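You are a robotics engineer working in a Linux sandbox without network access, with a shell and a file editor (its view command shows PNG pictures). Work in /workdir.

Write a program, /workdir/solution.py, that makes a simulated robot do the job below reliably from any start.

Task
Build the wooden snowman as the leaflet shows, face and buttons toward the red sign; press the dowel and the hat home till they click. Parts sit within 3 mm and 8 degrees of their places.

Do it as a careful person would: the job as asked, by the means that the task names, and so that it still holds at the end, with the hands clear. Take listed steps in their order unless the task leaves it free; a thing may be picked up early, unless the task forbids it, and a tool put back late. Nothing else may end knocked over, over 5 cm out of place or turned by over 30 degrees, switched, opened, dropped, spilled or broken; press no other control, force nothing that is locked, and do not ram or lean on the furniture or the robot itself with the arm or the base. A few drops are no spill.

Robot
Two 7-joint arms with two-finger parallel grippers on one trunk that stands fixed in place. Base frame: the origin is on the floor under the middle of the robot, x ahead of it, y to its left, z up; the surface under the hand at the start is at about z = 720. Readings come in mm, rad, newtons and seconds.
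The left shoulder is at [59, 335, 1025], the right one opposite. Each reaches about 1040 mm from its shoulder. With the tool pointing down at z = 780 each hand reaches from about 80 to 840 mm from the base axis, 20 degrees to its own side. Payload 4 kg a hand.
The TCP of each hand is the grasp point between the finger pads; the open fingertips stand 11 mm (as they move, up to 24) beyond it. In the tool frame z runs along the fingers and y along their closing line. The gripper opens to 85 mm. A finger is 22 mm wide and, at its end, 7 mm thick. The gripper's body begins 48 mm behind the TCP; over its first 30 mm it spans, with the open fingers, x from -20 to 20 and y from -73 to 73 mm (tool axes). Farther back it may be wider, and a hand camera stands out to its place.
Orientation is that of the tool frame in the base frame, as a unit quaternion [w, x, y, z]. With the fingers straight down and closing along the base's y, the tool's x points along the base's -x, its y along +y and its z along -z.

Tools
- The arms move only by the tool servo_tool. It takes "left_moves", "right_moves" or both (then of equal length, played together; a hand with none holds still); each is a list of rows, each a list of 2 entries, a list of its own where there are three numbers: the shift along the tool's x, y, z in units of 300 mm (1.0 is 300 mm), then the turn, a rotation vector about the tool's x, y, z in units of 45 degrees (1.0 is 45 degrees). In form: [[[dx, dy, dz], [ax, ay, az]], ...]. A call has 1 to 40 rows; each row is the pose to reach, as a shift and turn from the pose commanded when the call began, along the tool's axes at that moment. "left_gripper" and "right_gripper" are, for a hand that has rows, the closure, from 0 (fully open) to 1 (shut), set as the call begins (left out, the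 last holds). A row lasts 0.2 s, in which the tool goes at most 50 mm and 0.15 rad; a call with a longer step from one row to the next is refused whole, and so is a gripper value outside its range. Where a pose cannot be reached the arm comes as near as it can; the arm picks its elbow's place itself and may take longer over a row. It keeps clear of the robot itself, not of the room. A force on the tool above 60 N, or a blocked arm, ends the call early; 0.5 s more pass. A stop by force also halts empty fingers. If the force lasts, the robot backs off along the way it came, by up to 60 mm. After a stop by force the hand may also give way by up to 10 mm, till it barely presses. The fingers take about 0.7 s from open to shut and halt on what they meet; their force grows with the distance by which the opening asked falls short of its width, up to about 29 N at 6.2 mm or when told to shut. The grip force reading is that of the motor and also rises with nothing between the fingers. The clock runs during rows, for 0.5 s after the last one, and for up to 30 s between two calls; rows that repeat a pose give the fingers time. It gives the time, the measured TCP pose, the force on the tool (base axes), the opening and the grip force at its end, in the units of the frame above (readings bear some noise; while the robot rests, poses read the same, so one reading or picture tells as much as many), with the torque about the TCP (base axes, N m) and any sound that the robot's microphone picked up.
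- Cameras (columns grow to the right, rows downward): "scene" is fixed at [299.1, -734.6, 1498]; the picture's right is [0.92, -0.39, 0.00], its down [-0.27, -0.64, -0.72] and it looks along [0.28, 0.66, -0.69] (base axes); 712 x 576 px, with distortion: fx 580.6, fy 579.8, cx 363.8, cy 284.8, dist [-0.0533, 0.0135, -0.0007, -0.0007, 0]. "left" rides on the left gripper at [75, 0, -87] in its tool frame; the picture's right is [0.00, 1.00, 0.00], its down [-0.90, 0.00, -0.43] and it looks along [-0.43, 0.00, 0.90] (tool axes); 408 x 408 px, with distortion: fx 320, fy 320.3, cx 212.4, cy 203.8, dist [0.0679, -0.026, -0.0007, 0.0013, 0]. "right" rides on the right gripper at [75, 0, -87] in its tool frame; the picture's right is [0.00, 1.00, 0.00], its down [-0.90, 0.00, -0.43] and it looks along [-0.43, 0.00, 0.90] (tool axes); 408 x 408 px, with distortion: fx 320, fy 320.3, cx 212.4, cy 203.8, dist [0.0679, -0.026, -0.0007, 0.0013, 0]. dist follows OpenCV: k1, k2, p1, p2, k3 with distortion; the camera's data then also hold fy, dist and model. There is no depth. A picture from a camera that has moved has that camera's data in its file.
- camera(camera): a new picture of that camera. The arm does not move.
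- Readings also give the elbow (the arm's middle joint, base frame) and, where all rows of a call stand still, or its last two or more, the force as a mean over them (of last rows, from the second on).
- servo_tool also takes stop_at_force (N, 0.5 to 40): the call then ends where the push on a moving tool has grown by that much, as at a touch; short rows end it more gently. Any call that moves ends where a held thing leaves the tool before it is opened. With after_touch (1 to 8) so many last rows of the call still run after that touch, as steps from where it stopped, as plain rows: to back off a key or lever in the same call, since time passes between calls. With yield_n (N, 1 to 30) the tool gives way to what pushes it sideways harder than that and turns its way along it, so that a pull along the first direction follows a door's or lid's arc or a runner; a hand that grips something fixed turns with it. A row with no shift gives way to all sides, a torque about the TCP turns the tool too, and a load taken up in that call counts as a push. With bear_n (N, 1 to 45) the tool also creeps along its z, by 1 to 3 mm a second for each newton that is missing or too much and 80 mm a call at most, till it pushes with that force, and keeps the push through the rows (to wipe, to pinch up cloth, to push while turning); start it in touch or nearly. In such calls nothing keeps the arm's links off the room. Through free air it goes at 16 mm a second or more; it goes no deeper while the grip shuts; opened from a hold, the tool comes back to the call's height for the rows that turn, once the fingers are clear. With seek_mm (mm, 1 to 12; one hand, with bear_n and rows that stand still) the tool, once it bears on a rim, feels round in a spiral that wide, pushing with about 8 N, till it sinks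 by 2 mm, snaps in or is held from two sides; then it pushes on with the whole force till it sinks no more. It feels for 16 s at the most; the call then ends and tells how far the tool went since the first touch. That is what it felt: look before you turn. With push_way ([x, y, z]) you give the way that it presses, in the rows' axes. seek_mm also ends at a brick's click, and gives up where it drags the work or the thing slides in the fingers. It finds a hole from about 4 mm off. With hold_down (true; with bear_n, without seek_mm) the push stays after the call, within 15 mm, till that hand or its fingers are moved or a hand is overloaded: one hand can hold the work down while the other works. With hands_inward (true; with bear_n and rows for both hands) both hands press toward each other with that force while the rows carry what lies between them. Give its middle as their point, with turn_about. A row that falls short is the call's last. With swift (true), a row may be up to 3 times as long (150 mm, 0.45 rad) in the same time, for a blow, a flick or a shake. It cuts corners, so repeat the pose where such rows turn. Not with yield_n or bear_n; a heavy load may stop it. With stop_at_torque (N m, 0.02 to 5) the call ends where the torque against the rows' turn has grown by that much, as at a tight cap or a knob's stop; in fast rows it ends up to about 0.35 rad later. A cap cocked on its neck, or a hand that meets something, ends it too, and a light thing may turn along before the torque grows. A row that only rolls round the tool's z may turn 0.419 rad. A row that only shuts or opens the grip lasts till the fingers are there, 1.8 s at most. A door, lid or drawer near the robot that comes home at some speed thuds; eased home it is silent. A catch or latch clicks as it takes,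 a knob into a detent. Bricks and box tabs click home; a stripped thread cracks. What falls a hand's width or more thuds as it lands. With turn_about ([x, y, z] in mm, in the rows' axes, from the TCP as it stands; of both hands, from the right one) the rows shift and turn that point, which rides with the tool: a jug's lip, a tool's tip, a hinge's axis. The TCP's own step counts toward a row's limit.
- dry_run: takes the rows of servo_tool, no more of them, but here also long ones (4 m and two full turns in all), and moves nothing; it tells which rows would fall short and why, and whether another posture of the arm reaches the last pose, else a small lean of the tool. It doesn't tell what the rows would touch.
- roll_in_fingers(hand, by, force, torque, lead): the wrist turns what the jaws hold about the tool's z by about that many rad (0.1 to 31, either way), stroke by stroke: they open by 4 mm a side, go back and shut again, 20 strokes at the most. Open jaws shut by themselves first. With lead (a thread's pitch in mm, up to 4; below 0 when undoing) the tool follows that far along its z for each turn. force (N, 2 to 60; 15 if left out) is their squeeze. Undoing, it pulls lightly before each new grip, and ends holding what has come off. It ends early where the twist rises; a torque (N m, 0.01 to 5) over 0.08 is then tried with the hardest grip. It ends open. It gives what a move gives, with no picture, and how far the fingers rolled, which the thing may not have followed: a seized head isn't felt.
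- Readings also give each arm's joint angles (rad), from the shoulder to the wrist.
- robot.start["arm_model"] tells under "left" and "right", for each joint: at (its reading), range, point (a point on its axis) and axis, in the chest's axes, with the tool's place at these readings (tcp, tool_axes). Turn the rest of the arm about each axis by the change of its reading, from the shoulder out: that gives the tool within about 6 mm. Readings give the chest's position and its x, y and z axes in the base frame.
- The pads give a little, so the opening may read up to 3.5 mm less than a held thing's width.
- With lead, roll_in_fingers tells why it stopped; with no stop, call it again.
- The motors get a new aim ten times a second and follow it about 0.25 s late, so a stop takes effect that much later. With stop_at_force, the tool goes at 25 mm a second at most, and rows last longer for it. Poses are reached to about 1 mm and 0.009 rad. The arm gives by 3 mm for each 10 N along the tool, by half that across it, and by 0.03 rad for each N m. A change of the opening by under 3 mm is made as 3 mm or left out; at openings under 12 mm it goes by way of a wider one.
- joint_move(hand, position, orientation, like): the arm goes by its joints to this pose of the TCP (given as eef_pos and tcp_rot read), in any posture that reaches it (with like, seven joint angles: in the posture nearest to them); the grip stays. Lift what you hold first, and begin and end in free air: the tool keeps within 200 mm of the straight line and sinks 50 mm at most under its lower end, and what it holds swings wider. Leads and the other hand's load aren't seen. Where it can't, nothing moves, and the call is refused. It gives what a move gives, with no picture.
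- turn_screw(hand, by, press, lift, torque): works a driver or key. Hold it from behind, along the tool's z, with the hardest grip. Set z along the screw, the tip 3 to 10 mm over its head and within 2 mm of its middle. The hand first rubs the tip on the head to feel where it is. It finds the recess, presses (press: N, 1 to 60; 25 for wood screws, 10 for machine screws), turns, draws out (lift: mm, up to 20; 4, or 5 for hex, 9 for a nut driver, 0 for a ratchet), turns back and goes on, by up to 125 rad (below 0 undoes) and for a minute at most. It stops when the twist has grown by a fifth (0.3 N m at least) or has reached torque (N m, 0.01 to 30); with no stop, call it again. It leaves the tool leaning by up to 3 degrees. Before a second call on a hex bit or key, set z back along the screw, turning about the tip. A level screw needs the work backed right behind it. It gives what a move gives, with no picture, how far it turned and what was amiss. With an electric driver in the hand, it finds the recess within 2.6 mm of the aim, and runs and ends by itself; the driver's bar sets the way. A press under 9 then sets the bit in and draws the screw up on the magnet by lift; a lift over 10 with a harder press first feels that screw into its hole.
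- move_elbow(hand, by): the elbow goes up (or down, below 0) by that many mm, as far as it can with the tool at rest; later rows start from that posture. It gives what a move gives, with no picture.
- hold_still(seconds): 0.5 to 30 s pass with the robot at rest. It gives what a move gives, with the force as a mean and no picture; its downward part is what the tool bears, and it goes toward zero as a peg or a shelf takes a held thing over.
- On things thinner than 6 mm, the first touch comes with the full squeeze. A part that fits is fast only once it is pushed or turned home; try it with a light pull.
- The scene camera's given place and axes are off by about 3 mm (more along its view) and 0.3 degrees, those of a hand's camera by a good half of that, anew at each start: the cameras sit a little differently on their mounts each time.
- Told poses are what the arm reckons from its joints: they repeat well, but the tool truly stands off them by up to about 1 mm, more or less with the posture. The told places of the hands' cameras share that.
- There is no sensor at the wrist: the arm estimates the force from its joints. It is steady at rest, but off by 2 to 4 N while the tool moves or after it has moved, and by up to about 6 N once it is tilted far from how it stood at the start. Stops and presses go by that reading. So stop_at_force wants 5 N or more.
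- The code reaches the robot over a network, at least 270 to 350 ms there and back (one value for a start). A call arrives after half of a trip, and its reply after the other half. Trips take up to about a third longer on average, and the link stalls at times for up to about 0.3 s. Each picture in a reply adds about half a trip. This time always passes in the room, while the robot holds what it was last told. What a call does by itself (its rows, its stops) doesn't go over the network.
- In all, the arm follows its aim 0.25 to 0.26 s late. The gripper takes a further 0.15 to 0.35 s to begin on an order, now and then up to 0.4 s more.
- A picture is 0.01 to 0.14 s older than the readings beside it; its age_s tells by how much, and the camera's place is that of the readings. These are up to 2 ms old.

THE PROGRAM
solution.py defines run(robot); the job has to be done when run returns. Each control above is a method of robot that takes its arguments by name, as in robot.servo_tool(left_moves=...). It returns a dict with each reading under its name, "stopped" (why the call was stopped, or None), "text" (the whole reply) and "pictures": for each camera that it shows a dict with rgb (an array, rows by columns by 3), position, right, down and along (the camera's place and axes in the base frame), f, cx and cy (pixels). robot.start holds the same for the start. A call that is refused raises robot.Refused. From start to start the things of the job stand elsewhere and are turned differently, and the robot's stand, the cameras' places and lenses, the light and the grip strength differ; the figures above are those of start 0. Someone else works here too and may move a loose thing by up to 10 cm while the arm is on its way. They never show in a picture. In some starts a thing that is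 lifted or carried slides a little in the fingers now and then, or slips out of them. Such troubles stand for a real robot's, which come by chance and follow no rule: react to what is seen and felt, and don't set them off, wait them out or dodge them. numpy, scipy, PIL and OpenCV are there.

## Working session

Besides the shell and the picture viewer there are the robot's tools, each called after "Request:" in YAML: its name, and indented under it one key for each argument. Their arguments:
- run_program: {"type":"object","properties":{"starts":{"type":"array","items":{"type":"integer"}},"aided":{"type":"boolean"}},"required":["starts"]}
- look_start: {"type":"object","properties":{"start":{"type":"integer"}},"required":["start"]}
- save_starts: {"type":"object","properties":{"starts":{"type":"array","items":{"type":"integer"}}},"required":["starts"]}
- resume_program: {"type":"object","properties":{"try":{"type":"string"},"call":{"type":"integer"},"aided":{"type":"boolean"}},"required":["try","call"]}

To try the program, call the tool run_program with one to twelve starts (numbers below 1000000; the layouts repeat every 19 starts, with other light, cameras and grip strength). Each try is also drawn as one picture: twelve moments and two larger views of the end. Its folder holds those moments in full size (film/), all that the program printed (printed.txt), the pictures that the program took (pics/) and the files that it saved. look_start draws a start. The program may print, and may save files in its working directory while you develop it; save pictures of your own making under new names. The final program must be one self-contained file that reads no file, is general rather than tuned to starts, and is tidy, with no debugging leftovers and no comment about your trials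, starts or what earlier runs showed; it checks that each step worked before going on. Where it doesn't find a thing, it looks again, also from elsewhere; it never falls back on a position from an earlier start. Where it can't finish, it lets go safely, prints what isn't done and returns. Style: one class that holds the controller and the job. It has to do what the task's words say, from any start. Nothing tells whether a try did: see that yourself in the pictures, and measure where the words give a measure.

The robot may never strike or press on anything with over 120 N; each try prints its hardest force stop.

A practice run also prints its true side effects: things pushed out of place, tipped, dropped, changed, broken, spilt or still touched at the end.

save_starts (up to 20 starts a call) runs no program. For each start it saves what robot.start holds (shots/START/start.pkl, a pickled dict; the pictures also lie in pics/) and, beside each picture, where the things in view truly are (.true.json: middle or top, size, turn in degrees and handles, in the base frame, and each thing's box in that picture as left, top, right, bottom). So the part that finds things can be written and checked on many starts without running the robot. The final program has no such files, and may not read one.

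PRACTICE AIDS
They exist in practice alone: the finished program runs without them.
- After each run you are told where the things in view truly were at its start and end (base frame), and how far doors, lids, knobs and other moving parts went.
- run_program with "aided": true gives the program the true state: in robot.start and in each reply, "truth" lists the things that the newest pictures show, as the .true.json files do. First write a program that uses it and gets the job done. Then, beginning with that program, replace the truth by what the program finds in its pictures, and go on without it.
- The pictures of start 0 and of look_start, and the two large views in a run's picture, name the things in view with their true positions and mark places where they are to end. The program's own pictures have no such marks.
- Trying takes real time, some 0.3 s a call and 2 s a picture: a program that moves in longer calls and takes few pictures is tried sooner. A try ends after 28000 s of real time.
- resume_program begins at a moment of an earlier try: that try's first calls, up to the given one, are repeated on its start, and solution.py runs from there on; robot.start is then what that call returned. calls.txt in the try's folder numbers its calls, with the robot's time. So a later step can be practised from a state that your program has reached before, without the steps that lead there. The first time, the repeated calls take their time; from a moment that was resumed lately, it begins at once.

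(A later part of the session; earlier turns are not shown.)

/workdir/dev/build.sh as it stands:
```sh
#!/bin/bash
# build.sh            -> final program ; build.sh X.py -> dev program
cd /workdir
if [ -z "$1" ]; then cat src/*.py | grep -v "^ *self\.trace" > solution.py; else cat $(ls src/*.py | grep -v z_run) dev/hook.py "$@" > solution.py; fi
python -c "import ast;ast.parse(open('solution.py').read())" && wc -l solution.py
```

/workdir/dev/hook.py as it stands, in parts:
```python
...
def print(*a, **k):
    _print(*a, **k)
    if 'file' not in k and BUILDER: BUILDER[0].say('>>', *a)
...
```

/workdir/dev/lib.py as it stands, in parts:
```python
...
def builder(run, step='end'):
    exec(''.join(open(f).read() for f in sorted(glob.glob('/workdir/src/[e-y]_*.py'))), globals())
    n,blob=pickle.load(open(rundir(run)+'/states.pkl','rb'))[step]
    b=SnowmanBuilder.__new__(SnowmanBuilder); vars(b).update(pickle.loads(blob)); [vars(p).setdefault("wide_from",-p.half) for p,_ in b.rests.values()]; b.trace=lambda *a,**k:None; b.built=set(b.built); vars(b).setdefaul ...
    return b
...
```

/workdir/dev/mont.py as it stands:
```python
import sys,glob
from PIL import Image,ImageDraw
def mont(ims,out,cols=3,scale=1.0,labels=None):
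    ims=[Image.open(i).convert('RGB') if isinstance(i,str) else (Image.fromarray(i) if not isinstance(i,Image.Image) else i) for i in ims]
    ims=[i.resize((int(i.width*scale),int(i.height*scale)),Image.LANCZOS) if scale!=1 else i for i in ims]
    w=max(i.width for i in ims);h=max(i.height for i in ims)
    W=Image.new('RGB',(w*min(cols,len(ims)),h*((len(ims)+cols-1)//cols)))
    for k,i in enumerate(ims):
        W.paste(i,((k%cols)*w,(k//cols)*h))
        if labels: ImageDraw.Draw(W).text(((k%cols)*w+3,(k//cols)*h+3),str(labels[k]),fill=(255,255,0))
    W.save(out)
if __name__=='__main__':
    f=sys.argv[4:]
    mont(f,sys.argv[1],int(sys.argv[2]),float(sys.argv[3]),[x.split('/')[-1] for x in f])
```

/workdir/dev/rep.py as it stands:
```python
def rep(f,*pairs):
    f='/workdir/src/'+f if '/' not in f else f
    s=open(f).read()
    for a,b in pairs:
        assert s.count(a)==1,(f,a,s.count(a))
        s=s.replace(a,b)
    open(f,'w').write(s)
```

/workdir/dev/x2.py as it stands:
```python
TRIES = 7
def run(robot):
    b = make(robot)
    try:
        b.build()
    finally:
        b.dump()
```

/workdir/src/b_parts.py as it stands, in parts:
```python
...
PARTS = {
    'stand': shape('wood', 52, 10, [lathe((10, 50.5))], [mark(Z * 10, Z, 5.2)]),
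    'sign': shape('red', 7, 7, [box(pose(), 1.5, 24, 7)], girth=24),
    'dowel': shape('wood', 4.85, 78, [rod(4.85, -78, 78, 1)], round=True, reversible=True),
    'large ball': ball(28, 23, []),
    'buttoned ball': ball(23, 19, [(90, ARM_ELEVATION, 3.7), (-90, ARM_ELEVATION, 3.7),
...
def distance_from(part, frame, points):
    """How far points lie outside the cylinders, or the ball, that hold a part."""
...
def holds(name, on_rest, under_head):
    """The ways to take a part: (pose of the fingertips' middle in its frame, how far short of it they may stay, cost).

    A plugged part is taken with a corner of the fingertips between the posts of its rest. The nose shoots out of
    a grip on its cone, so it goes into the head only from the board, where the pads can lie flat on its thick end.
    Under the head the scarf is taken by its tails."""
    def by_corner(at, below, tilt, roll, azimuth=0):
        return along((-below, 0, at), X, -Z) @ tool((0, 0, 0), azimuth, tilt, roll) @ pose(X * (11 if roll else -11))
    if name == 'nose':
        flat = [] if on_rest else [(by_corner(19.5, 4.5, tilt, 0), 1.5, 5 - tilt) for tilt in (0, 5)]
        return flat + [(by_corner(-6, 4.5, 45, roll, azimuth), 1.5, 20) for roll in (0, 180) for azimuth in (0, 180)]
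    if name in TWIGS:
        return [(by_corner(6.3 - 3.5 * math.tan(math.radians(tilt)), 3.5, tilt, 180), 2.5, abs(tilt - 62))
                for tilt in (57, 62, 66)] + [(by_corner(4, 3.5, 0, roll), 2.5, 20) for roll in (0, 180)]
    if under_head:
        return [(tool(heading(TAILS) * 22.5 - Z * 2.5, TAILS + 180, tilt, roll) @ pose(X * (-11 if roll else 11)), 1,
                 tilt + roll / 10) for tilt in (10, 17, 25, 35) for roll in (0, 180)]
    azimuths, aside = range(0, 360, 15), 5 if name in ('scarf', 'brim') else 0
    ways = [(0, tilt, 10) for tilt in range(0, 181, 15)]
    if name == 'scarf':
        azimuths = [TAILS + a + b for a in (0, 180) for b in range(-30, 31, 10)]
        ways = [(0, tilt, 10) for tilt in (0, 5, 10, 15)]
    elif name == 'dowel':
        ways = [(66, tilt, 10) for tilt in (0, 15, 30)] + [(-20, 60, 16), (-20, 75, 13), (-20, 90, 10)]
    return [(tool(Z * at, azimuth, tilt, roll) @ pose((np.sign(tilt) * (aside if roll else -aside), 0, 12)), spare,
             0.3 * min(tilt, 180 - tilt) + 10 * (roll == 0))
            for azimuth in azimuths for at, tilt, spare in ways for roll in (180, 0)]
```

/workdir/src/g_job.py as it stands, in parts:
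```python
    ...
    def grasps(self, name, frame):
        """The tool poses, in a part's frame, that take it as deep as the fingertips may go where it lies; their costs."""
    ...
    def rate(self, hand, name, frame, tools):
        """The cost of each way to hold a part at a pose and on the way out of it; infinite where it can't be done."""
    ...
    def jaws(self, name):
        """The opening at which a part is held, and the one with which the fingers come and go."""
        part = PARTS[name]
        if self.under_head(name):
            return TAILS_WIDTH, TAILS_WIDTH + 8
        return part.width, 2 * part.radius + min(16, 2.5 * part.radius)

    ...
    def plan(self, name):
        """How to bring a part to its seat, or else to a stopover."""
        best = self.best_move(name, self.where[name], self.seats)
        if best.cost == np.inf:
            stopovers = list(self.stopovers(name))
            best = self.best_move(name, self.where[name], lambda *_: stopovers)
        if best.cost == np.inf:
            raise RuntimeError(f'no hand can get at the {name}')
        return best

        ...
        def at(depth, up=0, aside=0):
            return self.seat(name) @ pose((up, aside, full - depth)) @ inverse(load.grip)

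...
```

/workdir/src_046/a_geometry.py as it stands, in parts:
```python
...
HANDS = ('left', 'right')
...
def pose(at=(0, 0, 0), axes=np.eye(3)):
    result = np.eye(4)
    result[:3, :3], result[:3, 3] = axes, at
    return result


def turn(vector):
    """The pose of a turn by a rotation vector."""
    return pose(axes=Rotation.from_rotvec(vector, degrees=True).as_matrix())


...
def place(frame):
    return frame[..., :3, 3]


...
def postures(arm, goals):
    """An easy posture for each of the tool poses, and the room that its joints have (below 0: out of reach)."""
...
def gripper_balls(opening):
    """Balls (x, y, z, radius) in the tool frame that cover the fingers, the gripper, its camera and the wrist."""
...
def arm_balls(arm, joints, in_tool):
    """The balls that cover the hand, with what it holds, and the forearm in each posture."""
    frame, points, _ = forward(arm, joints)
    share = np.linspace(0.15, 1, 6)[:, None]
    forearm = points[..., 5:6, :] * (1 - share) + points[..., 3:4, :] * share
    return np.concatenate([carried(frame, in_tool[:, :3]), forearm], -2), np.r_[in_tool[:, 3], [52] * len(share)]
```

```bash
cd /workdir && cat > dev/t_tail.py <<'EOF'
exec(open('/workdir/dev/lib.py').read())
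for run in ['46:43','46:41','46:44','46:48','46:50']:
    b=builder(run,'end'); b.rests={}
    seat=b.seat('scarf'); print(run,place(seat).round())
    for yaw in (-14,0,14):
        T=seat@turn(Z*yaw); tools,costs=b.grasps('scarf',T); at=T@tools
        for h in HANDS:
            j,room=postures(b.arms[h],np.concatenate([at,at@pose(-Z*50)])); n=len(at)
            out=[]
            for k in range(n):
                things={m:(PARTS[m],f) for m,f in b.where.items() if m!='scarf'}
                g={}
                for op in b.jaws('scarf'):
                    pts,rad=arm_balls(b.arms[h],j[k],gripper_balls(op))
                    for m,(p,f) in things.items(): g[m]=min(g.get(m,99),round(float((distance_from(p,f,pts)-rad).min()),1))
                m=min(g,key=g.get)
                out.append(f"t{math.degrees(math.acos(-at[k,2,2])):.0f}:{min(room[k],room[k+n]):.2f},{m[:4]}{g[m]}")
            print('  ',yaw,h,np.isfinite(b.rate(h,'scarf',T,tools)).sum(),' '.join(out))
EOF
OMP_NUM_THREADS=1 python dev/t_tail.py
```

```text
46:43 [593. -64. 834.]
   -14 left 0 t10:-1.00,brim9.4 t10:-1.00,brim9.4 t17:-1.00,brim-5.7 t17:-1.00,brim-5.8 t25:-1.00,head-14.0 t25:-1.00,head-14.0 t35:-1.00,crow-18.0 t35:-1.00,crow-18.0
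   -14 right 0 t10:0.11,brim9.4 t10:0.11,brim9.4 t17:-1.00,butt10.5 t17:-1.00,butt10.5 t25:-1.00,head-14.0 t25:-1.00,head-14.0 t35:-1.00,crow-15.0 t35:-1.00,crow-15.5
   0 left 0 t10:0.03,left7.2 t10:0.03,left7.2 t17:-1.00,left7.1 t17:-1.00,left7.1 t25:-1.00,left-3.5 t25:-1.00,left-3.5 t35:-1.00,head0.3 t35:-1.00,brim-5.9
   0 right 0 t10:0.12,left7.2 t10:-0.08,left7.2 t17:-1.00,left7.1 t17:-1.00,left7.1 t25:-1.00,brim-12.4 t25:-1.00,head-12.4 t35:-1.00,crow-16.4 t35:-1.00,crow-16.7
   14 left 4 t10:0.29,left2.2 t10:0.29,left2.2 t17:0.22,left1.5 t17:0.22,left1.5 t25:0.09,left0.8 t25:0.09,left0.8 t35:-0.29,left0.2 t35:-0.30,left0.2
   14 right 1 t10:0.19,left2.2 t10:0.06,left2.2 t17:-1.00,left1.5 t17:-1.00,left1.5 t25:-1.00,brim-8.9 t25:-1.00,brim-8.8 t35:-1.00,crow-6.7 t35:-1.00,crow-6.9
46:41 [ 646. -114.  834.]
   -14 left 0 t10:-1.00,crow-18.0 t10:-1.00,crow-18.0 t17:-1.00,crow-12.9 t17:-1.00,crow-12.9 t25:-1.00,crow-5.4 t25:-1.00,crow-5.2 t35:-1.00,crow14.5 t35:-1.00,crow14.4
   -14 right 0 t10:-1.00,brim9.5 t10:-1.00,brim9.5 t17:-1.00,brim-14.0 t17:-1.00,brim-14.0 t25:-1.00,crow-18.0 t25:-1.00,crow-18.0 t35:-1.00,crow0.3 t35:-1.00,crow0.4
   0 left 0 t10:-1.00,crow-16.6 t10:-1.00,crow-16.6 t17:-1.00,crow-12.5 t17:-1.00,crow-12.5 t25:-1.00,crow-12.0 t25:-1.00,crow-11.7 t35:-1.00,crow0.0 t35:-1.00,crow-0.2
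   0 right 0 t10:-1.00,left7.2 t10:-1.00,left7.2 t17:-1.00,brim-14.0 t17:-1.00,brim-14.0 t25:-1.00,crow-18.0 t25:-1.00,crow-18.0 t35:-1.00,crow-7.9 t35:-1.00,crow-9.0
   14 left 0 t10:-1.00,brim-7.1 t10:-1.00,brim-7.1 t17:-1.00,brim-5.0 t17:-1.00,brim-5.0 t25:-1.00,left-3.5 t25:-1.00,left-3.5 t35:-1.00,left2.2 t35:-1.00,brim-1.6
   14 right 0 t10:-1.00,left2.4 t10:-1.00,left2.4 t17:-1.00,brim-3.6 t17:-1.00,brim-3.6 t25:-1.00,brim-10.8 t25:-1.00,brim-10.7 t35:-1.00,crow0.0 t35:-1.00,crow-0.2
46:44 [595.  36. 834.]
   -14 left 2 t10:0.27,head10.3 t10:0.27,head10.3 t17:-0.18,butt11.3 t17:-0.18,butt11.3 t25:-1.00,butt4.1 t25:-1.00,butt5.9 t35:-1.00,head-14.0 t35:-1.00,head-14.0
   -14 right 0 t10:-1.00,head-3.5 t10:-1.00,brim-3.5 t17:-1.00,brim-13.6 t17:-1.00,brim-13.6 t25:-1.00,crow-4.0 t25:-1.00,crow-3.8 t35:-1.00,crow-1.3 t35:-1.00,crow17.6
   0 left 4 t10:0.43,left7.5 t10:0.43,left7.5 t17:0.23,left7.3 t17:0.23,left7.3 t25:-0.20,left7.1 t25:-0.20,left7.1 t35:-1.00,left-1.9 t35:-1.00,left-1.4
   0 right 0 t10:-1.00,brim-6.5 t10:-1.00,brim-6.6 t17:-1.00,crow-18.0 t17:-1.00,crow-18.0 t25:-1.00,crow-8.7 t25:-1.00,crow-8.6 t35:-1.00,crow17.4 t35:-1.00,crow17.4
   14 left 6 t10:0.57,left2.5 t10:0.57,left2.5 t17:0.48,left2.0 t17:0.48,left2.0 t25:0.35,left1.4 t25:0.35,left1.4 t35:0.13,left0.8 t35:0.13,left0.8
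   14 right 0 t10:-1.00,brim-3.5 t10:-1.00,brim-3.6 t17:-1.00,crow-18.0 t17:-1.00,crow-18.0 t25:-1.00,crow-14.6 t25:-1.00,crow-14.7 t35:-1.00,crow9.8 t35:-1.00,crow9.6
46:48 [645. -65. 834.]
   -14 left 0 t10:-1.00,crow-18.0 t10:-1.00,crow-18.0 t17:-1.00,crow-18.0 t17:-1.00,crow-18.0 t25:-1.00,crow-10.6 t25:-1.00,crow-14.0 t35:-1.00,crow-7.5 t35:-1.00,crow-7.4
   -14 right 0 t10:-1.00,brim-5.2 t10:-1.00,brim-5.2 t17:-1.00,crow-18.0 t17:-1.00,crow-18.0 t25:-1.00,crow-7.9 t25:-1.00,crow-7.6 t35:-1.00,crow11.1 t35:-1.00,crow17.9
   0 left 0 t10:-1.00,brim-11.7 t10:-1.00,brim-11.8 t17:-1.00,brim-13.2 t17:-1.00,brim-13.2 t25:-1.00,brim-13.4 t25:-1.00,brim-13.0 t35:-1.00,brim-6.7 t35:-1.00,brim-6.7
   0 right 0 t10:-1.00,brim-3.4 t10:-1.00,brim-3.4 t17:-1.00,crow-18.0 t17:-1.00,crow-18.0 t25:-1.00,crow-14.8 t25:-1.00,crow-15.0 t35:-1.00,crow6.4 t35:-1.00,crow6.3
   14 left 0 t10:-1.00,left3.7 t10:-1.00,left3.7 t17:-1.00,left-3.5 t17:-1.00,left-1.6 t25:-1.00,left-3.5 t25:-1.00,left-3.5 t35:-1.00,left-3.5 t35:-1.00,head-3.5
   14 right 0 t10:-1.00,left0.8 t10:-1.00,left2.5 t17:-1.00,brim-13.4 t17:-1.00,brim-13.4 t25:-1.00,crow-15.7 t25:-1.00,crow-15.8 t35:-1.00,crow5.1 t35:-1.00,crow4.8
46:50 [ 595. -115.  834.]
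   -14 left 0 t10:-1.00,brim-13.9 t10:-1.00,brim-13.9 t17:-1.00,crow-15.5 t17:-1.00,crow-15.5 t25:-1.00,crow-18.0 t25:-1.00,crow-18.0 t35:-1.00,crow-10.1 t35:-1.00,crow-7.5
   -14 right 1 t10:0.30,brim8.8 t10:0.10,brim8.8 t17:-1.00,butt11.7 t17:-1.00,butt11.7 t25:-1.00,brim-10.3 t25:-1.00,brim-10.4 t35:-1.00,crow-18.0 t35:-1.00,crow-18.0
   0 left 0 t10:-1.00,brim6.9 t10:-1.00,brim7.0 t17:-1.00,left-3.5 t17:-1.00,left-3.5 t25:-1.00,brim-7.7 t25:-1.00,brim-7.8 t35:-1.00,brim-11.3 t35:-1.00,left-2.9
   0 right 1 t10:0.32,brim8.9 t10:-0.07,brim8.9 t17:-1.00,left9.3 t17:-1.00,left9.3 t25:-1.00,brim-4.5 t25:-1.00,brim-4.4 t35:-1.00,brim-12.3 t35:-1.00,brim-11.9
   14 left 0 t10:-0.04,left3.5 t10:-0.04,left3.5 t17:-0.21,left3.1 t17:-0.21,left3.1 t25:-1.00,left2.7 t25:-1.00,left2.7 t35:-1.00,left-3.5 t35:-1.00,left-1.1
   14 right 1 t10:0.38,left3.5 t10:0.07,left3.5 t17:-0.06,left3.1 t17:-0.06,left3.1 t25:-1.00,left-3.5 t25:-1.00,left-3.5 t35:-1.00,brim-6.1 t35:-1.00,brim-6.2
```

```bash
cd /workdir && cat > /tmp/p.py <<'EOF'
exec(open('/workdir/dev/rep.py').read())
rep('g_job.py',
('''        if best.cost == np.inf:
            stopovers''','''        if best.cost == np.inf and name not in self.built:
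            stopovers'''))
rep('b_parts.py',
('''tilt + roll / 10) for tilt in (10, 17, 25, 35) for roll in (0, 180)]''','''abs(tilt - 10) + roll / 10) for tilt in (0, 5, 10, 17) for roll in (0, 180)]'''))
EOF
python /tmp/p.py && OMP_NUM_THREADS=1 python dev/t_tail.py; dev/tr.sh 45 25 | tail -30
```

```text
46:43 [593. -64. 834.]
   -14 left 2 t0:0.24,brim3.1 t0:0.24,brim3.1 t5:0.01,brim6.2 t5:0.01,brim6.2 t10:-1.00,brim9.4 t10:-1.00,brim9.4 t17:-1.00,brim-5.7 t17:-1.00,brim-5.8
   -14 right 4 t0:0.62,brim3.1 t0:0.27,brim3.1 t5:0.41,brim6.2 t5:0.20,brim6.2 t10:0.11,brim9.4 t10:0.11,brim9.4 t17:-1.00,butt10.5 t17:-1.00,butt10.5
   0 left 4 t0:0.30,brim3.1 t0:0.30,brim3.1 t5:0.19,brim6.2 t5:0.19,brim6.2 t10:0.03,left7.2 t10:0.03,left7.2 t17:-1.00,left7.1 t17:-1.00,left7.1
   0 right 2 t0:0.62,brim3.1 t0:0.04,brim3.1 t5:0.41,brim6.2 t5:-0.02,brim6.2 t10:0.12,left7.2 t10:-0.08,left7.2 t17:-1.00,left7.1 t17:-1.00,left7.1
   14 left 8 t0:0.37,brim3.1 t0:0.37,brim3.1 t5:0.34,left2.7 t5:0.34,left2.7 t10:0.29,left2.2 t10:0.29,left2.2 t17:0.22,left1.5 t17:0.22,left1.5
   14 right 3 t0:0.64,brim3.1 t0:-0.02,brim3.1 t5:0.44,left2.7 t5:0.01,left2.7 t10:0.19,left2.2 t10:0.06,left2.2 t17:-1.00,left1.5 t17:-1.00,left1.5
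46:41 [ 646. -114.  834.]
   -14 left 0 t0:-1.00,crow-18.0 t0:-1.00,crow-18.0 t5:-1.00,crow-18.0 t5:-1.00,crow-18.0 t10:-1.00,crow-18.0 t10:-1.00,crow-18.0 t17:-1.00,crow-12.9 t17:-1.00,crow-12.9
   -14 right 1 t0:0.44,brim3.2 t0:0.11,brim3.2 t5:0.15,brim6.3 t5:0.03,brim6.3 t10:-1.00,brim9.5 t10:-1.00,brim9.5 t17:-1.00,brim-14.0 t17:-1.00,brim-14.0
   0 left 0 t0:-1.00,brim-14.0 t0:-1.00,brim-14.0 t5:-1.00,crow-15.3 t5:-1.00,crow-15.3 t10:-1.00,crow-16.6 t10:-1.00,crow-16.6 t17:-1.00,crow-12.5 t17:-1.00,crow-12.5
   0 right 2 t0:0.45,brim3.2 t0:-0.09,brim3.2 t5:0.17,brim6.4 t5:-0.03,brim6.4 t10:-1.00,left7.2 t10:-1.00,left7.2 t17:-1.00,brim-14.0 t17:-1.00,brim-14.0
   14 left 0 t0:-1.00,brim-10.0 t0:-1.00,brim-9.9 t5:-1.00,brim-8.6 t5:-1.00,brim-8.6 t10:-1.00,brim-7.1 t10:-1.00,brim-7.1 t17:-1.00,brim-5.0 t17:-1.00,brim-5.0
   14 right 3 t0:0.47,left3.1 t0:0.14,left3.1 t5:0.23,left2.8 t5:0.17,left2.8 t10:-1.00,left2.4 t10:-1.00,left2.4 t17:-1.00,brim-3.6 t17:-1.00,brim-3.6
46:44 [595.  36. 834.]
   -14 left 6 t0:0.60,brim4.9 t0:0.60,brim4.9 t5:0.45,brim8.1 t5:0.45,brim8.1 t10:0.27,head10.3 t10:0.27,head10.3 t17:-0.18,butt11.3 t17:-0.18,butt11.3
   -14 right 2 t0:0.24,brim4.9 t0:0.24,brim4.9 t5:-1.00,brim8.1 t5:-1.00,brim8.1 t10:-1.00,head-3.5 t10:-1.00,brim-3.5 t17:-1.00,brim-13.6 t17:-1.00,brim-13.6
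   0 left 8 t0:0.64,brim4.5 t0:0.64,brim4.5 t5:0.54,left7.6 t5:0.54,left7.6 t10:0.43,left7.5 t10:0.43,left7.5 t17:0.23,left7.3 t17:0.23,left7.3
   0 right 1 t0:0.23,brim4.5 t0:0.06,brim4.5 t5:-1.00,left7.6 t5:-1.00,left7.6 t10:-1.00,brim-6.5 t10:-1.00,brim-6.6 t17:-1.00,crow-18.0 t17:-1.00,crow-18.0
   14 left 8 t0:0.67,left3.2 t0:0.67,left3.2 t5:0.63,left2.9 t5:0.63,left2.9 t10:0.57,left2.5 t10:0.57,left2.5 t17:0.48,left2.0 t17:0.48,left2.0
   14 right 1 t0:0.24,left3.2 t0:-0.04,left3.2 t5:-1.00,left2.9 t5:-1.00,left2.9 t10:-1.00,brim-3.5 t10:-1.00,brim-3.6 t17:-1.00,crow-18.0 t17:-1.00,crow-18.0
46:48 [645. -65. 834.]
   -14 left 0 t0:-1.00,brim-0.5 t0:-1.00,brim-0.7 t5:-1.00,brim-14.0 t5:-1.00,brim-14.0 t10:-1.00,crow-18.0 t10:-1.00,crow-18.0 t17:-1.00,crow-18.0 t17:-1.00,crow-18.0
   -14 right 1 t0:0.30,brim3.0 t0:0.14,brim3.0 t5:-0.17,brim6.2 t5:-0.17,brim6.2 t10:-1.00,brim-5.2 t10:-1.00,brim-5.2 t17:-1.00,crow-18.0 t17:-1.00,crow-18.0
   0 left 0 t0:-1.00,brim3.0 t0:-1.00,brim3.0 t5:-1.00,brim-3.9 t5:-1.00,brim-4.1 t10:-1.00,brim-11.7 t10:-1.00,brim-11.8 t17:-1.00,brim-13.2 t17:-1.00,brim-13.2
   0 right 1 t0:0.30,brim3.0 t0:-0.08,brim3.0 t5:-0.13,brim6.1 t5:-0.14,brim6.1 t10:-1.00,brim-3.4 t10:-1.00,brim-3.4 t17:-1.00,crow-18.0 t17:-1.00,crow-18.0
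   14 left 0 t0:-0.32,brim3.0 t0:-0.31,brim3.0 t5:-1.00,left4.0 t5:-1.00,left4.0 t10:-1.00,left3.7 t10:-1.00,left3.7 t17:-1.00,left-3.5 t17:-1.00,left-1.6
   14 right 1 t0:0.32,brim3.0 t0:0.11,brim3.0 t5:-0.03,left4.0 t5:-0.03,left4.0 t10:-1.00,left0.8 t10:-1.00,left2.5 t17:-1.00,brim-13.4 t17:-1.00,brim-13.4
46:50 [ 595. -115.  834.]
   -14 left 0 t0:-1.00,brim2.5 t0:-1.00,brim2.5 t5:-1.00,brim-1.2 t5:-1.00,brim-5.9 t10:-1.00,brim-13.9 t10:-1.00,brim-13.9 t17:-1.00,crow-15.5 t17:-1.00,crow-15.5
   -14 right 5 t0:0.70,brim2.5 t0:0.23,brim2.5 t5:0.53,brim5.6 t5:0.17,brim5.6 t10:0.30,brim8.8 t10:0.10,brim8.8 t17:-1.00,butt11.7 t17:-1.00,butt11.7
   0 left 0 t0:-0.09,brim2.6 t0:-0.09,brim2.6 t5:-1.00,brim5.7 t5:-1.00,brim5.7 t10:-1.00,brim6.9 t10:-1.00,brim7.0 t17:-1.00,left-3.5 t17:-1.00,left-3.5
   0 right 3 t0:0.70,brim2.6 t0:-0.00,brim2.6 t5:0.53,brim5.7 t5:-0.04,brim5.7 t10:0.32,brim8.9 t10:-0.07,brim8.9 t17:-1.00,left9.3 t17:-1.00,left9.3
   14 left 0 t0:0.06,brim2.6 t0:0.06,brim2.6 t5:0.02,left3.8 t5:0.02,left3.8 t10:-0.04,left3.5 t10:-0.04,left3.5 t17:-0.21,left3.1 t17:-0.21,left3.1
   14 right 3 t0:0.70,brim2.6 t0:0.02,brim2.6 t5:0.55,left3.8 t5:0.04,left3.8 t10:0.38,left3.5 t10:0.07,left3.5 t17:-0.06,left3.1 t17:-0.06,left3.1
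[315 3256s] inspect crown l 1 [593. 33.3 889.2] az -119.4 tilt 1.5 s0.92 err [-0. 0.3 1.2] yaw 130.6 tt 0
[317 3259s] inspect crown l 2 [593.2 33.4 888.9] az -119.2 tilt 1.7 s0.92 err [0.2 0.4 0.9] yaw 130.8 tt 0
[317 3259s] === DONE crown
[317 3259s] === STEP nose
[319 3264s] inspect nose l 1 [561.2 19.2 752.7] az 58.6 tilt 92.9 s0.68 err [-0.8 0.2 1.7] yaw -1.3 tt 96
[321 3269s] inspect nose l 2 [561.8 19.2 752.] az 57.5 tilt 93.0 s0.63 err [-0.2 0.2 1.] yaw -1.9 tt 96
[325 3280s] inspect nose l 1 [568.1 36.9 854.3] az -20.4 tilt 89.5 s0.46 err [6.1 17.9 103.3] yaw 110.4 tt 96
[329 3292s] inspect nose l 2 [568.3 36.6 854.3] az 10.1 tilt 88.9 s0.42 err [6.3 17.6 103.3] yaw 108.7 tt 96
[339 3314s] inspect nose l 1 [563. 20. 745.3] az -93.6 tilt 88.4 s0.81 err [1. 1. -5.7] yaw -1.4 tt 96
[341 3318s] inspect nose l 2 [562.2 19. 751.4] az -101.6 tilt 88.6 s0.78 err [0.2 -0. 0.4] yaw -1.5 tt 96
[341 3318s] >> nose: no hand can get at the nose
[345 3328s] inspect nose l 1 [561.9 18. 751.5] az -107.3 tilt 88.2 s0.76 err [-0.1 -1. 0.5] yaw -0.1 tt 96
[347 3331s] inspect nose l 2 [562.3 18.7 751.1] az 114.9 tilt 90.2 s0.73 err [0.3 -0.3 0.1] yaw -1.1 tt 96
[347 3331s] >> nose: no hand can get at the nose
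[351 3338s] inspect nose l 1 [562.8 20.5 749.1] az 64.7 tilt 90.7 s0.70 err [0.8 1.5 -1.9] yaw -0.9 tt 96
[353 3343s] inspect nose l 2 [562. 18.8 750.3] az -115.1 tilt 88.1 s0.70 err [0. -0.2 -0.7] yaw -0.9 tt 96
[353 3343s] >> nose: no hand can get at the nose
[357 3350s] inspect nose l 1 [561.5 17.9 751.5] az -103.6 tilt 86.4 s0.80 err [-0.5 -1.1 0.5] yaw 0.2 tt 96
[359 3353s] inspect nose l 2 [562.4 18.6 750.4] az -116.4 tilt 87.6 s0.73 err [0.4 -0.4 -0.6] yaw 0.1 tt 96
[359 3353s] >> nose: no hand can get at the nose
[359 3353s] === FAILED nose
[359 3353s] === STEP left twig
[361 3359s] inspect left twig l 1 [588.8 69.7 828.] az -82.9 tilt 64.2 s0.94 err [-2.2 -0.3 -0.] yaw 2.1 tt 24
[364 3370s] inspect left twig l 2 [591. 71.5 827.] az -86.0 tilt 64.3 s0.90 err [-0. 1.5 -1.] yaw 1.5 tt 24
[364 3370s] === DONE left twig
[364 3370s] === STEP right twig
[366 3374s] inspect right twig r 1 [595.7 -4.3 827.9] az 92.2 tilt 65.7 s0.94 err [-0.3 -1.3 -0.1] yaw 0.4 tt 25
[368 3380s] inspect right twig r 2 [595.3 -4.3 827.8] az 90.9 tilt 65.6 s0.96 err [-0.7 -1.3 -0.2] yaw 1.3 tt 25
[368 3380s] === DONE right twig
[368 3380s] >> ['nose']
```

```bash
cd /workdir && dev/build.sh dev/x2.py && rm -rf src_047 && cp -r src src_047
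```

```text
2029 solution.py
```

Request:
run_program:
  starts: [51,52,53,54,55,56,57,65,66,68,72,73]
  aided: true

```text
start 51: the program ran to its end; ended at 1273 s after 607 calls; force stops 0; side effects: none; picture: runs/047_start51/film.png
truly, at the start (base frame, mm): large ball middle [687.0, 76.0, 749.0], turned -77.0 degrees; buttoned ball middle [536.0, 1.0, 745.0], turned 81.0 degrees; felt scarf middle [603.0, 317.0, 730.0], turned -165.0 degrees; snowman head middle [605.0, -3.0, 742.0], turned 79.0 degrees; hat brim middle [705.0, -335.0, 737.0], turned -90.0 degrees; carrot nose middle [585.0, 155.0, 742.0], turned 180.0 degrees; twig arm middle [565.0, 247.0, 742.0], turned 90.0 degrees; twig arm middle [575.0, -447.0, 742.0], turned -90.0 degrees; long dowel middle [715.0, -235.0, 804.0], turned 180.0 degrees; hat crown middle [615.0, -447.0, 739.0], turned 174.0 degrees; log stand middle [645.0, -115.0, 743.0], turned -90.0 degrees; snowman project board middle [625.0, -115.0, 738.0], turned -90.0 degrees
truly, at the end (base frame, mm): large ball middle [644.0, -114.0, 769.0], turned -107.0 degrees; buttoned ball middle [645.0, -113.0, 811.0], turned -92.0 degrees; felt scarf middle [649.0, -110.0, 834.0], turned -92.0 degrees; snowman head middle [645.0, -113.0, 854.0], turned -92.0 degrees; hat brim middle [645.0, -113.0, 872.0], turned 119.0 degrees; carrot nose middle [618.0, -112.0, 854.0], turned 179.0 degrees; twig arm middle [646.0, -76.0, 828.0], turned 88.0 degrees; twig arm middle [644.0, -150.0, 828.0], turned -91.0 degrees; hat crown middle [645.0, -113.0, 888.0], turned -95.0 degrees
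The snowman is built.

start 52: the program ran to its end; ended at 1500 s after 705 calls; force stops 0; side effects: none; picture: runs/047_start52/film.png
truly, at the start (base frame, mm): large ball middle [666.0, 128.0, 749.0], turned 78.0 degrees; buttoned ball middle [595.0, -299.0, 745.0], turned 8.0 degrees; felt scarf middle [513.0, 346.0, 730.0], turned -103.0 degrees; snowman head middle [637.0, 40.0, 742.0], turned -105.0 degrees; hat brim middle [705.0, -285.0, 737.0], turned -90.0 degrees; carrot nose middle [585.0, 205.0, 742.0], turned 180.0 degrees; twig arm middle [565.0, 297.0, 742.0], turned 90.0 degrees; twig arm middle [575.0, -397.0, 742.0], turned -90.0 degrees; long dowel middle [715.0, -185.0, 804.0], turned -180.0 degrees; hat crown middle [677.0, -346.0, 739.0], turned -74.0 degrees; log stand middle [645.0, -65.0, 743.0], turned -90.0 degrees; snowman project board middle [625.0, -65.0, 738.0], turned -90.0 degrees
truly, at the end (base frame, mm): large ball middle [645.0, -63.0, 769.0], turned 137.0 degrees; buttoned ball middle [644.0, -64.0, 811.0], turned -92.0 degrees; felt scarf middle [648.0, -61.0, 834.0], turned -89.0 degrees; snowman head middle [644.0, -63.0, 854.0], turned -89.0 degrees; hat brim middle [644.0, -63.0, 872.0], turned -34.0 degrees; carrot nose middle [615.0, -64.0, 855.0], turned -176.0 degrees; twig arm middle [646.0, -27.0, 828.0], turned 88.0 degrees; twig arm middle [643.0, -100.0, 828.0], turned -92.0 degrees; hat crown middle [644.0, -63.0, 888.0], turned -42.0 degrees
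crown: the crown slipped out of the fingers
The snowman is built.

start 53: the program ran to its end; ended at 1584 s after 742 calls; force stops 0; side effects: none; picture: runs/047_start53/film.png
truly, at the start (base frame, mm): large ball middle [647.0, 185.0, 749.0], turned -19.0 degrees; buttoned ball middle [566.0, -180.0, 745.0], turned -157.0 degrees; felt scarf middle [420.0, 322.0, 728.0], turned -43.0 degrees; snowman head middle [365.0, 238.0, 736.0], turned 7.0 degrees; hat brim middle [655.0, -235.0, 737.0], turned -90.0 degrees; carrot nose middle [535.0, 255.0, 742.0], turned 180.0 degrees; twig arm middle [515.0, 347.0, 742.0], turned 90.0 degrees; twig arm middle [525.0, -347.0, 742.0], turned -90.0 degrees; long dowel middle [665.0, -135.0, 804.0], turned 180.0 degrees; hat crown middle [664.0, -398.0, 739.0], turned -166.0 degrees; log stand middle [595.0, -15.0, 743.0], turned -90.0 degrees; snowman project board middle [575.0, -15.0, 738.0], turned -90.0 degrees
truly, at the end (base frame, mm): large ball middle [594.0, -15.0, 769.0], turned -78.0 degrees; buttoned ball middle [594.0, -14.0, 811.0], turned -91.0 degrees; felt scarf middle [598.0, -12.0, 834.0], turned -91.0 degrees; snowman head middle [593.0, -15.0, 854.0], turned -91.0 degrees; hat brim middle [593.0, -14.0, 872.0], turned 27.0 degrees; carrot nose middle [566.0, -15.0, 854.0], turned -179.0 degrees; twig arm middle [594.0, 22.0, 828.0], turned 89.0 degrees; twig arm middle [594.0, -51.0, 828.0], turned -90.0 degrees; hat crown middle [593.0, -15.0, 888.0], turned 73.0 degrees
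right twig: the right twig slipped out of the fingers
The snowman is built.

start 54: the program ran to its end; ended at 1437 s after 683 calls; force stops 0; side effects: none; picture: runs/047_start54/film.png
truly, at the start (base frame, mm): large ball middle [697.0, 123.0, 749.0], turned -78.0 degrees; buttoned ball middle [440.0, -86.0, 745.0], turned -94.0 degrees; felt scarf middle [422.0, 219.0, 729.0], turned 101.0 degrees; snowman head middle [496.0, 18.0, 742.0], turned -92.0 degrees; hat brim middle [655.0, -335.0, 737.0], turned -90.0 degrees; carrot nose middle [535.0, 155.0, 742.0], turned 180.0 degrees; twig arm middle [515.0, 247.0, 742.0], turned 90.0 degrees; twig arm middle [525.0, -447.0, 742.0], turned -90.0 degrees; long dowel middle [665.0, -235.0, 804.0], turned -180.0 degrees; hat crown middle [590.0, -388.0, 739.0], turned -54.0 degrees; log stand middle [595.0, -115.0, 743.0], turned -90.0 degrees; snowman project board middle [575.0, -115.0, 738.0], turned -90.0 degrees; snowman leaflet middle [848.0, -115.0, 853.0], turned -91.0 degrees
truly, at the end (base frame, mm): large ball middle [594.0, -115.0, 769.0], turned -48.0 degrees; buttoned ball middle [594.0, -115.0, 811.0], turned -90.0 degrees; felt scarf middle [599.0, -113.0, 834.0], turned -90.0 degrees; snowman head middle [594.0, -115.0, 854.0], turned -91.0 degrees; hat brim middle [594.0, -115.0, 872.0], turned 118.0 degrees; carrot nose middle [566.0, -115.0, 854.0], turned 180.0 degrees; twig arm middle [594.0, -78.0, 828.0], turned 90.0 degrees; twig arm middle [594.0, -152.0, 827.0], turned -90.0 degrees; hat crown middle [594.0, -116.0, 888.0], turned -144.0 degrees; log stand middle [594.0, -115.0, 743.0], turned -90.0 degrees; snowman project board middle [575.0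, -115.0, 738.0], turned -90.0 degrees
   REFUSED joint_move it found no way there; nothing moved
The snowman is built.

start 55: the program ran to its end; ended at 1560 s after 736 calls; force stops 0; side effects: none; picture: runs/047_start55/film.png
truly, at the start (base frame, mm): large ball middle [702.0, -72.0, 749.0], turned -114.0 degrees; buttoned ball middle [462.0, -367.0, 745.0], turned 74.0 degrees; felt scarf middle [697.0, 199.0, 730.0], turned 97.0 degrees; snowman head middle [543.0, 133.0, 742.0], turned 84.0 degrees; hat brim middle [655.0, -285.0, 737.0], turned -90.0 degrees; carrot nose middle [535.0, 205.0, 742.0], turned 180.0 degrees; twig arm middle [515.0, 297.0, 742.0], turned 90.0 degrees; twig arm middle [525.0, -397.0, 742.0], turned -90.0 degrees; long dowel middle [665.0, -185.0, 804.0], turned 180.0 degrees; hat crown middle [617.0, -349.0, 739.0], turned -146.0 degrees; log stand middle [595.0, -65.0, 743.0], turned -90.0 degrees; snowman project board middle [575.0, -65.0, 738.0], turned -90.0 degrees; snowman leaflet middle [857.0, -70.0, 853.0], turned -88.0 degrees
truly, at the end (base frame, mm): large ball middle [596.0, -67.0, 769.0], turned -29.0 degrees; buttoned ball middle [596.0, -67.0, 811.0], turned -91.0 degrees; felt scarf middle [601.0, -65.0, 834.0], turned -91.0 degrees; snowman head middle [596.0, -67.0, 854.0], turned -91.0 degrees; hat brim middle [596.0, -67.0, 872.0], turned 62.0 degrees; carrot nose middle [569.0, -66.0, 854.0], turned 178.0 degrees; twig arm middle [597.0, -30.0, 828.0], turned 89.0 degrees; twig arm middle [595.0, -104.0, 828.0], turned -91.0 degrees; hat crown middle [596.0, -67.0, 888.0], turned 152.0 degrees
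   REFUSED joint_move it found no way there; nothing moved
   REFUSED joint_move it found no way there; nothing moved
The snowman is built.

start 56: the program ran to its end; ended at 1480 s after 777 calls; force stops 0; side effects: none; picture: runs/047_start56/film.png
truly, at the start (base frame, mm): large ball middle [752.0, 124.0, 749.0], turned 6.0 degrees; buttoned ball middle [533.0, -310.0, 745.0], turned 66.0 degrees; felt scarf middle [527.0, 147.0, 730.0], turned 65.0 degrees; snowman head middle [609.0, -264.0, 742.0], turned 109.0 degrees; hat brim middle [705.0, -335.0, 737.0], turned -90.0 degrees; carrot nose middle [585.0, 155.0, 742.0], turned 180.0 degrees; twig arm middle [565.0, 247.0, 742.0], turned 90.0 degrees; twig arm middle [575.0, -447.0, 742.0], turned -90.0 degrees; long dowel middle [715.0, -235.0, 804.0], turned 180.0 degrees; hat crown middle [677.0, -496.0, 739.0], turned -30.0 degrees; log stand middle [645.0, -115.0, 743.0], turned -90.0 degrees; snowman project board middle [625.0, -115.0, 738.0], turned -90.0 degrees
truly, at the end (base frame, mm): large ball middle [643.0, -116.0, 769.0], turned 65.0 degrees; buttoned ball middle [643.0, -116.0, 811.0], turned -92.0 degrees; felt scarf middle [647.0, -114.0, 834.0], turned -92.0 degrees; snowman head middle [643.0, -116.0, 854.0], turned -92.0 degrees; hat brim middle [643.0, -116.0, 872.0], turned 55.0 degrees; carrot nose middle [615.0, -116.0, 854.0], turned 179.0 degrees; twig arm middle [644.0, -80.0, 828.0], turned 87.0 degrees; twig arm middle [642.0, -153.0, 828.0], turned -91.0 degrees; hat crown middle [642.0, -116.0, 888.0], turned 81.0 degrees
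crown: the crown does not go in
   REFUSED joint_move it found no way there; nothing moved
The snowman is built.

start 57: the program ran to its end; ended at 1675 s after 773 calls; force stops 0; side effects: none; picture: runs/047_start57/film.png
truly, at the start (base frame, mm): large ball middle [694.0, 38.0, 749.0], turned -54.0 degrees; buttoned ball middle [582.0, -268.0, 745.0], turned 175.0 degrees; felt scarf middle [468.0, 360.0, 730.0], turned 104.0 degrees; snowman head middle [505.0, 144.0, 742.0], turned -152.0 degrees; hat brim middle [655.0, -285.0, 737.0], turned -90.0 degrees; carrot nose middle [535.0, 205.0, 742.0], turned 180.0 degrees; twig arm middle [515.0, 297.0, 742.0], turned 90.0 degrees; twig arm middle [525.0, -397.0, 742.0], turned -90.0 degrees; long dowel middle [665.0, -185.0, 804.0], turned 180.0 degrees; hat crown middle [599.0, -403.0, 739.0], turned -66.0 degrees; log stand middle [595.0, -65.0, 743.0], turned -90.0 degrees; snowman project board middle [575.0, -65.0, 738.0], turned -90.0 degrees; snowman leaflet middle [869.0, -136.0, 853.0], turned -95.0 degrees
truly, at the end (base frame, mm): large ball middle [595.0, -66.0, 769.0], turned 6.0 degrees; buttoned ball middle [595.0, -65.0, 811.0], turned -90.0 degrees; felt scarf middle [600.0, -63.0, 834.0], turned -90.0 degrees; snowman head middle [596.0, -66.0, 854.0], turned -92.0 degrees; hat brim middle [596.0, -65.0, 872.0], turned 57.0 degrees; carrot nose middle [567.0, -65.0, 854.0], turned 178.0 degrees; twig arm middle [595.0, -28.0, 828.0], turned 90.0 degrees; twig arm middle [595.0, -101.0, 828.0], turned -89.0 degrees; hat crown middle [596.0, -65.0, 888.0], turned -35.0 degrees
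   REFUSED joint_move it found no way there; nothing moved
   REFUSED joint_move it found no way there; nothing moved
The snowman is built.

start 65: the program ran to its end; ended at 1561 s after 726 calls; force stops 0; side effects: none; picture: runs/047_start65/film.png
truly, at the start (base frame, mm): large ball middle [616.0, 158.0, 749.0], turned 70.0 degrees; buttoned ball middle [586.0, -317.0, 745.0], turned 147.0 degrees; felt scarf middle [546.0, 300.0, 730.0], turned -92.0 degrees; snowman head middle [433.0, -216.0, 742.0], turned -113.0 degrees; hat brim middle [655.0, -285.0, 737.0], turned -90.0 degrees; carrot nose middle [535.0, 205.0, 742.0], turned 180.0 degrees; twig arm middle [515.0, 297.0, 742.0], turned 90.0 degrees; twig arm middle [525.0, -397.0, 742.0], turned -90.0 degrees; long dowel middle [665.0, -185.0, 804.0], turned 180.0 degrees; hat crown middle [631.0, -396.0, 739.0], turned -169.0 degrees; log stand middle [595.0, -65.0, 743.0], turned -90.0 degrees; snowman project board middle [575.0, -65.0, 738.0], turned -90.0 degrees
truly, at the end (base frame, mm): large ball middle [596.0, -66.0, 769.0], turned 158.0 degrees; buttoned ball middle [595.0, -66.0, 811.0], turned -89.0 degrees; felt scarf middle [600.0, -63.0, 834.0], turned -89.0 degrees; snowman head middle [595.0, -66.0, 854.0], turned -89.0 degrees; hat brim middle [595.0, -66.0, 872.0], turned -178.0 degrees; carrot nose middle [568.0, -67.0, 854.0], turned -178.0 degrees; twig arm middle [594.0, -29.0, 828.0], turned 91.0 degrees; twig arm middle [597.0, -103.0, 828.0], turned -88.0 degrees; hat crown middle [595.0, -66.0, 888.0], turned 41.0 degrees
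The snowman is built.

start 66: the program ran to its end; ended at 1537 s after 750 calls; force stops 0; side effects: none; picture: runs/047_start66/film.png
truly, at the start (base frame, mm): large ball middle [695.0, -111.0, 749.0], turned -166.0 degrees; buttoned ball middle [433.0, -198.0, 745.0], turned -52.0 degrees; felt scarf middle [646.0, 294.0, 730.0], turned 123.0 degrees; snowman head middle [525.0, 51.0, 742.0], turned -54.0 degrees; hat brim middle [655.0, -285.0, 737.0], turned -90.0 degrees; carrot nose middle [535.0, 205.0, 742.0], turned 180.0 degrees; twig arm middle [515.0, 297.0, 742.0], turned 90.0 degrees; twig arm middle [525.0, -397.0, 742.0], turned -90.0 degrees; long dowel middle [665.0, -185.0, 804.0], turned 180.0 degrees; hat crown middle [639.0, -431.0, 739.0], turned 27.0 degrees; log stand middle [595.0, -65.0, 743.0], turned -90.0 degrees; snowman project board middle [575.0, -65.0, 738.0], turned -90.0 degrees; snowman leaflet middle [859.0, -136.0, 853.0], turned -92.0 degrees
truly, at the end (base frame, mm): large ball middle [594.0, -64.0, 769.0], turned 160.0 degrees; buttoned ball middle [593.0, -64.0, 811.0], turned -92.0 degrees; felt scarf middle [598.0, -62.0, 834.0], turned -92.0 degrees; snowman head middle [593.0, -64.0, 854.0], turned -87.0 degrees; hat brim middle [593.0, -64.0, 872.0], turned -110.0 degrees; carrot nose middle [566.0, -66.0, 854.0], turned -177.0 degrees; twig arm middle [595.0, -28.0, 828.0], turned 87.0 degrees; twig arm middle [592.0, -101.0, 828.0], turned -93.0 degrees; hat crown middle [593.0, -64.0, 888.0], turned -153.0 degrees
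large ball: the large ball slipped out of the fingers
   REFUSED joint_move it found no way there; nothing moved
   REFUSED joint_move it found no way there; nothing moved
   REFUSED joint_move it found no way there; nothing moved
   REFUSED joint_move it found no way there; nothing moved
   REFUSED joint_move it found no way there; nothing moved
   REFUSED joint_move it found no way there; nothing moved
   REFUSED joint_move it found no way there; nothing moved
   REFUSED joint_move it found no way there; nothing moved
large ball: there is no free way to the snowman with the large ball
buttoned ball: the buttoned ball slipped out of the fingers
The snowman is built.

start 68: the program ran to its end; ended at 1429 s after 702 calls; force stops 0; side effects: none; picture: runs/047_start68/film.png
truly, at the start (base frame, mm): large ball middle [782.0, 270.0, 743.0], turned 124.0 degrees; buttoned ball middle [448.0, -374.0, 745.0], turned 144.0 degrees; felt scarf middle [472.0, 290.0, 730.0], turned 123.0 degrees; snowman head middle [368.0, 158.0, 736.0], turned -81.0 degrees; hat brim middle [655.0, -285.0, 737.0], turned -90.0 degrees; carrot nose middle [535.0, 205.0, 742.0], turned 180.0 degrees; twig arm middle [515.0, 297.0, 742.0], turned 90.0 degrees; twig arm middle [525.0, -397.0, 742.0], turned -90.0 degrees; long dowel middle [665.0, -185.0, 804.0], turned 180.0 degrees; hat crown middle [593.0, -370.0, 739.0], turned -24.0 degrees; log stand middle [595.0, -65.0, 743.0], turned -90.0 degrees; snowman project board middle [575.0, -65.0, 738.0], turned -90.0 degrees
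truly, at the end (base frame, mm): large ball middle [594.0, -65.0, 769.0], turned -174.0 degrees; buttoned ball middle [594.0, -64.0, 811.0], turned -92.0 degrees; felt scarf middle [598.0, -61.0, 834.0], turned -92.0 degrees; snowman head middle [594.0, -63.0, 854.0], turned -92.0 degrees; hat brim middle [593.0, -63.0, 872.0], turned 94.0 degrees; carrot nose middle [567.0, -63.0, 854.0], turned 178.0 degrees; twig arm middle [595.0, -27.0, 828.0], turned 88.0 degrees; twig arm middle [592.0, -101.0, 828.0], turned -92.0 degrees; hat crown middle [593.0, -64.0, 888.0], turned -52.0 degrees
scarf: the fingers missed the scarf
   REFUSED joint_move it found no way there; nothing moved
The snowman is built.

start 72: the program ran to its end; ended at 1575 s after 733 calls; force stops 0; side effects: none; picture: runs/047_start72/film.png
truly, at the start (base frame, mm): large ball middle [647.0, 185.0, 749.0], turned -19.0 degrees; buttoned ball middle [566.0, -180.0, 745.0], turned -157.0 degrees; felt scarf middle [419.0, 322.0, 728.0], turned -43.0 degrees; snowman head middle [365.0, 238.0, 736.0], turned 7.0 degrees; hat brim middle [655.0, -235.0, 737.0], turned -90.0 degrees; carrot nose middle [535.0, 255.0, 742.0], turned 180.0 degrees; twig arm middle [515.0, 347.0, 742.0], turned 90.0 degrees; twig arm middle [525.0, -347.0, 742.0], turned -90.0 degrees; long dowel middle [665.0, -135.0, 804.0], turned -180.0 degrees; hat crown middle [664.0, -398.0, 739.0], turned -166.0 degrees; log stand middle [595.0, -15.0, 743.0], turned -90.0 degrees; snowman project board middle [575.0, -15.0, 738.0], turned -90.0 degrees
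truly, at the end (base frame, mm): large ball middle [595.0, -17.0, 769.0], turned -94.0 degrees; buttoned ball middle [595.0, -19.0, 811.0], turned -89.0 degrees; felt scarf middle [600.0, -16.0, 834.0], turned -92.0 degrees; snowman head middle [595.0, -18.0, 854.0], turned -92.0 degrees; hat brim middle [595.0, -18.0, 872.0], turned -94.0 degrees; carrot nose middle [568.0, -18.0, 854.0], turned 178.0 degrees; twig arm middle [596.0, 18.0, 828.0], turned 88.0 degrees; twig arm middle [596.0, -55.0, 827.0], turned -88.0 degrees; hat crown middle [596.0, -18.0, 888.0], turned 133.0 degrees
large ball: the large ball slipped out of the fingers
large ball: the large ball slipped out of the fingers
   REFUSED joint_move it found no way there; nothing moved
The snowman is built.

start 73: the program ran to its end; ended at 1237 s after 603 calls; force stops 0; side effects: none; picture: runs/047_start73/film.png
truly, at the start (base frame, mm): large ball middle [697.0, 123.0, 749.0], turned -78.0 degrees; buttoned ball middle [440.0, -86.0, 745.0], turned -94.0 degrees; felt scarf middle [422.0, 218.0, 729.0], turned 101.0 degrees; snowman head middle [496.0, 18.0, 742.0], turned -93.0 degrees; hat brim middle [655.0, -335.0, 737.0], turned -90.0 degrees; carrot nose middle [535.0, 155.0, 742.0], turned 180.0 degrees; twig arm middle [515.0, 247.0, 742.0], turned 90.0 degrees; twig arm middle [525.0, -447.0, 742.0], turned -90.0 degrees; long dowel middle [665.0, -235.0, 804.0], turned 180.0 degrees; hat crown middle [590.0, -388.0, 739.0], turned -54.0 degrees; log stand middle [595.0, -115.0, 743.0], turned -90.0 degrees; snowman project board middle [575.0, -115.0, 738.0], turned -90.0 degrees; snowman leaflet middle [848.0, -116.0, 853.0], turned -91.0 degrees
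truly, at the end (base frame, mm): large ball middle [595.0, -116.0, 769.0], turned -18.0 degrees; buttoned ball middle [595.0, -116.0, 811.0], turned -89.0 degrees; felt scarf middle [599.0, -113.0, 834.0], turned -89.0 degrees; snowman head middle [595.0, -115.0, 854.0], turned -89.0 degrees; hat brim middle [595.0, -115.0, 872.0], turned 1.0 degrees; carrot nose middle [568.0, -116.0, 854.0], turned -178.0 degrees; twig arm middle [594.0, -79.0, 828.0], turned 91.0 degrees; twig arm middle [596.0, -153.0, 828.0], turned -88.0 degrees; hat crown middle [595.0, -115.0, 888.0], turned 95.0 degrees; log stand middle [595.0, -116.0, 743.0], turned -90.0 degrees; snowman project board middle [575.0, -115.0, 738.0], turned -90.0 degrees
The snowman is built.
```

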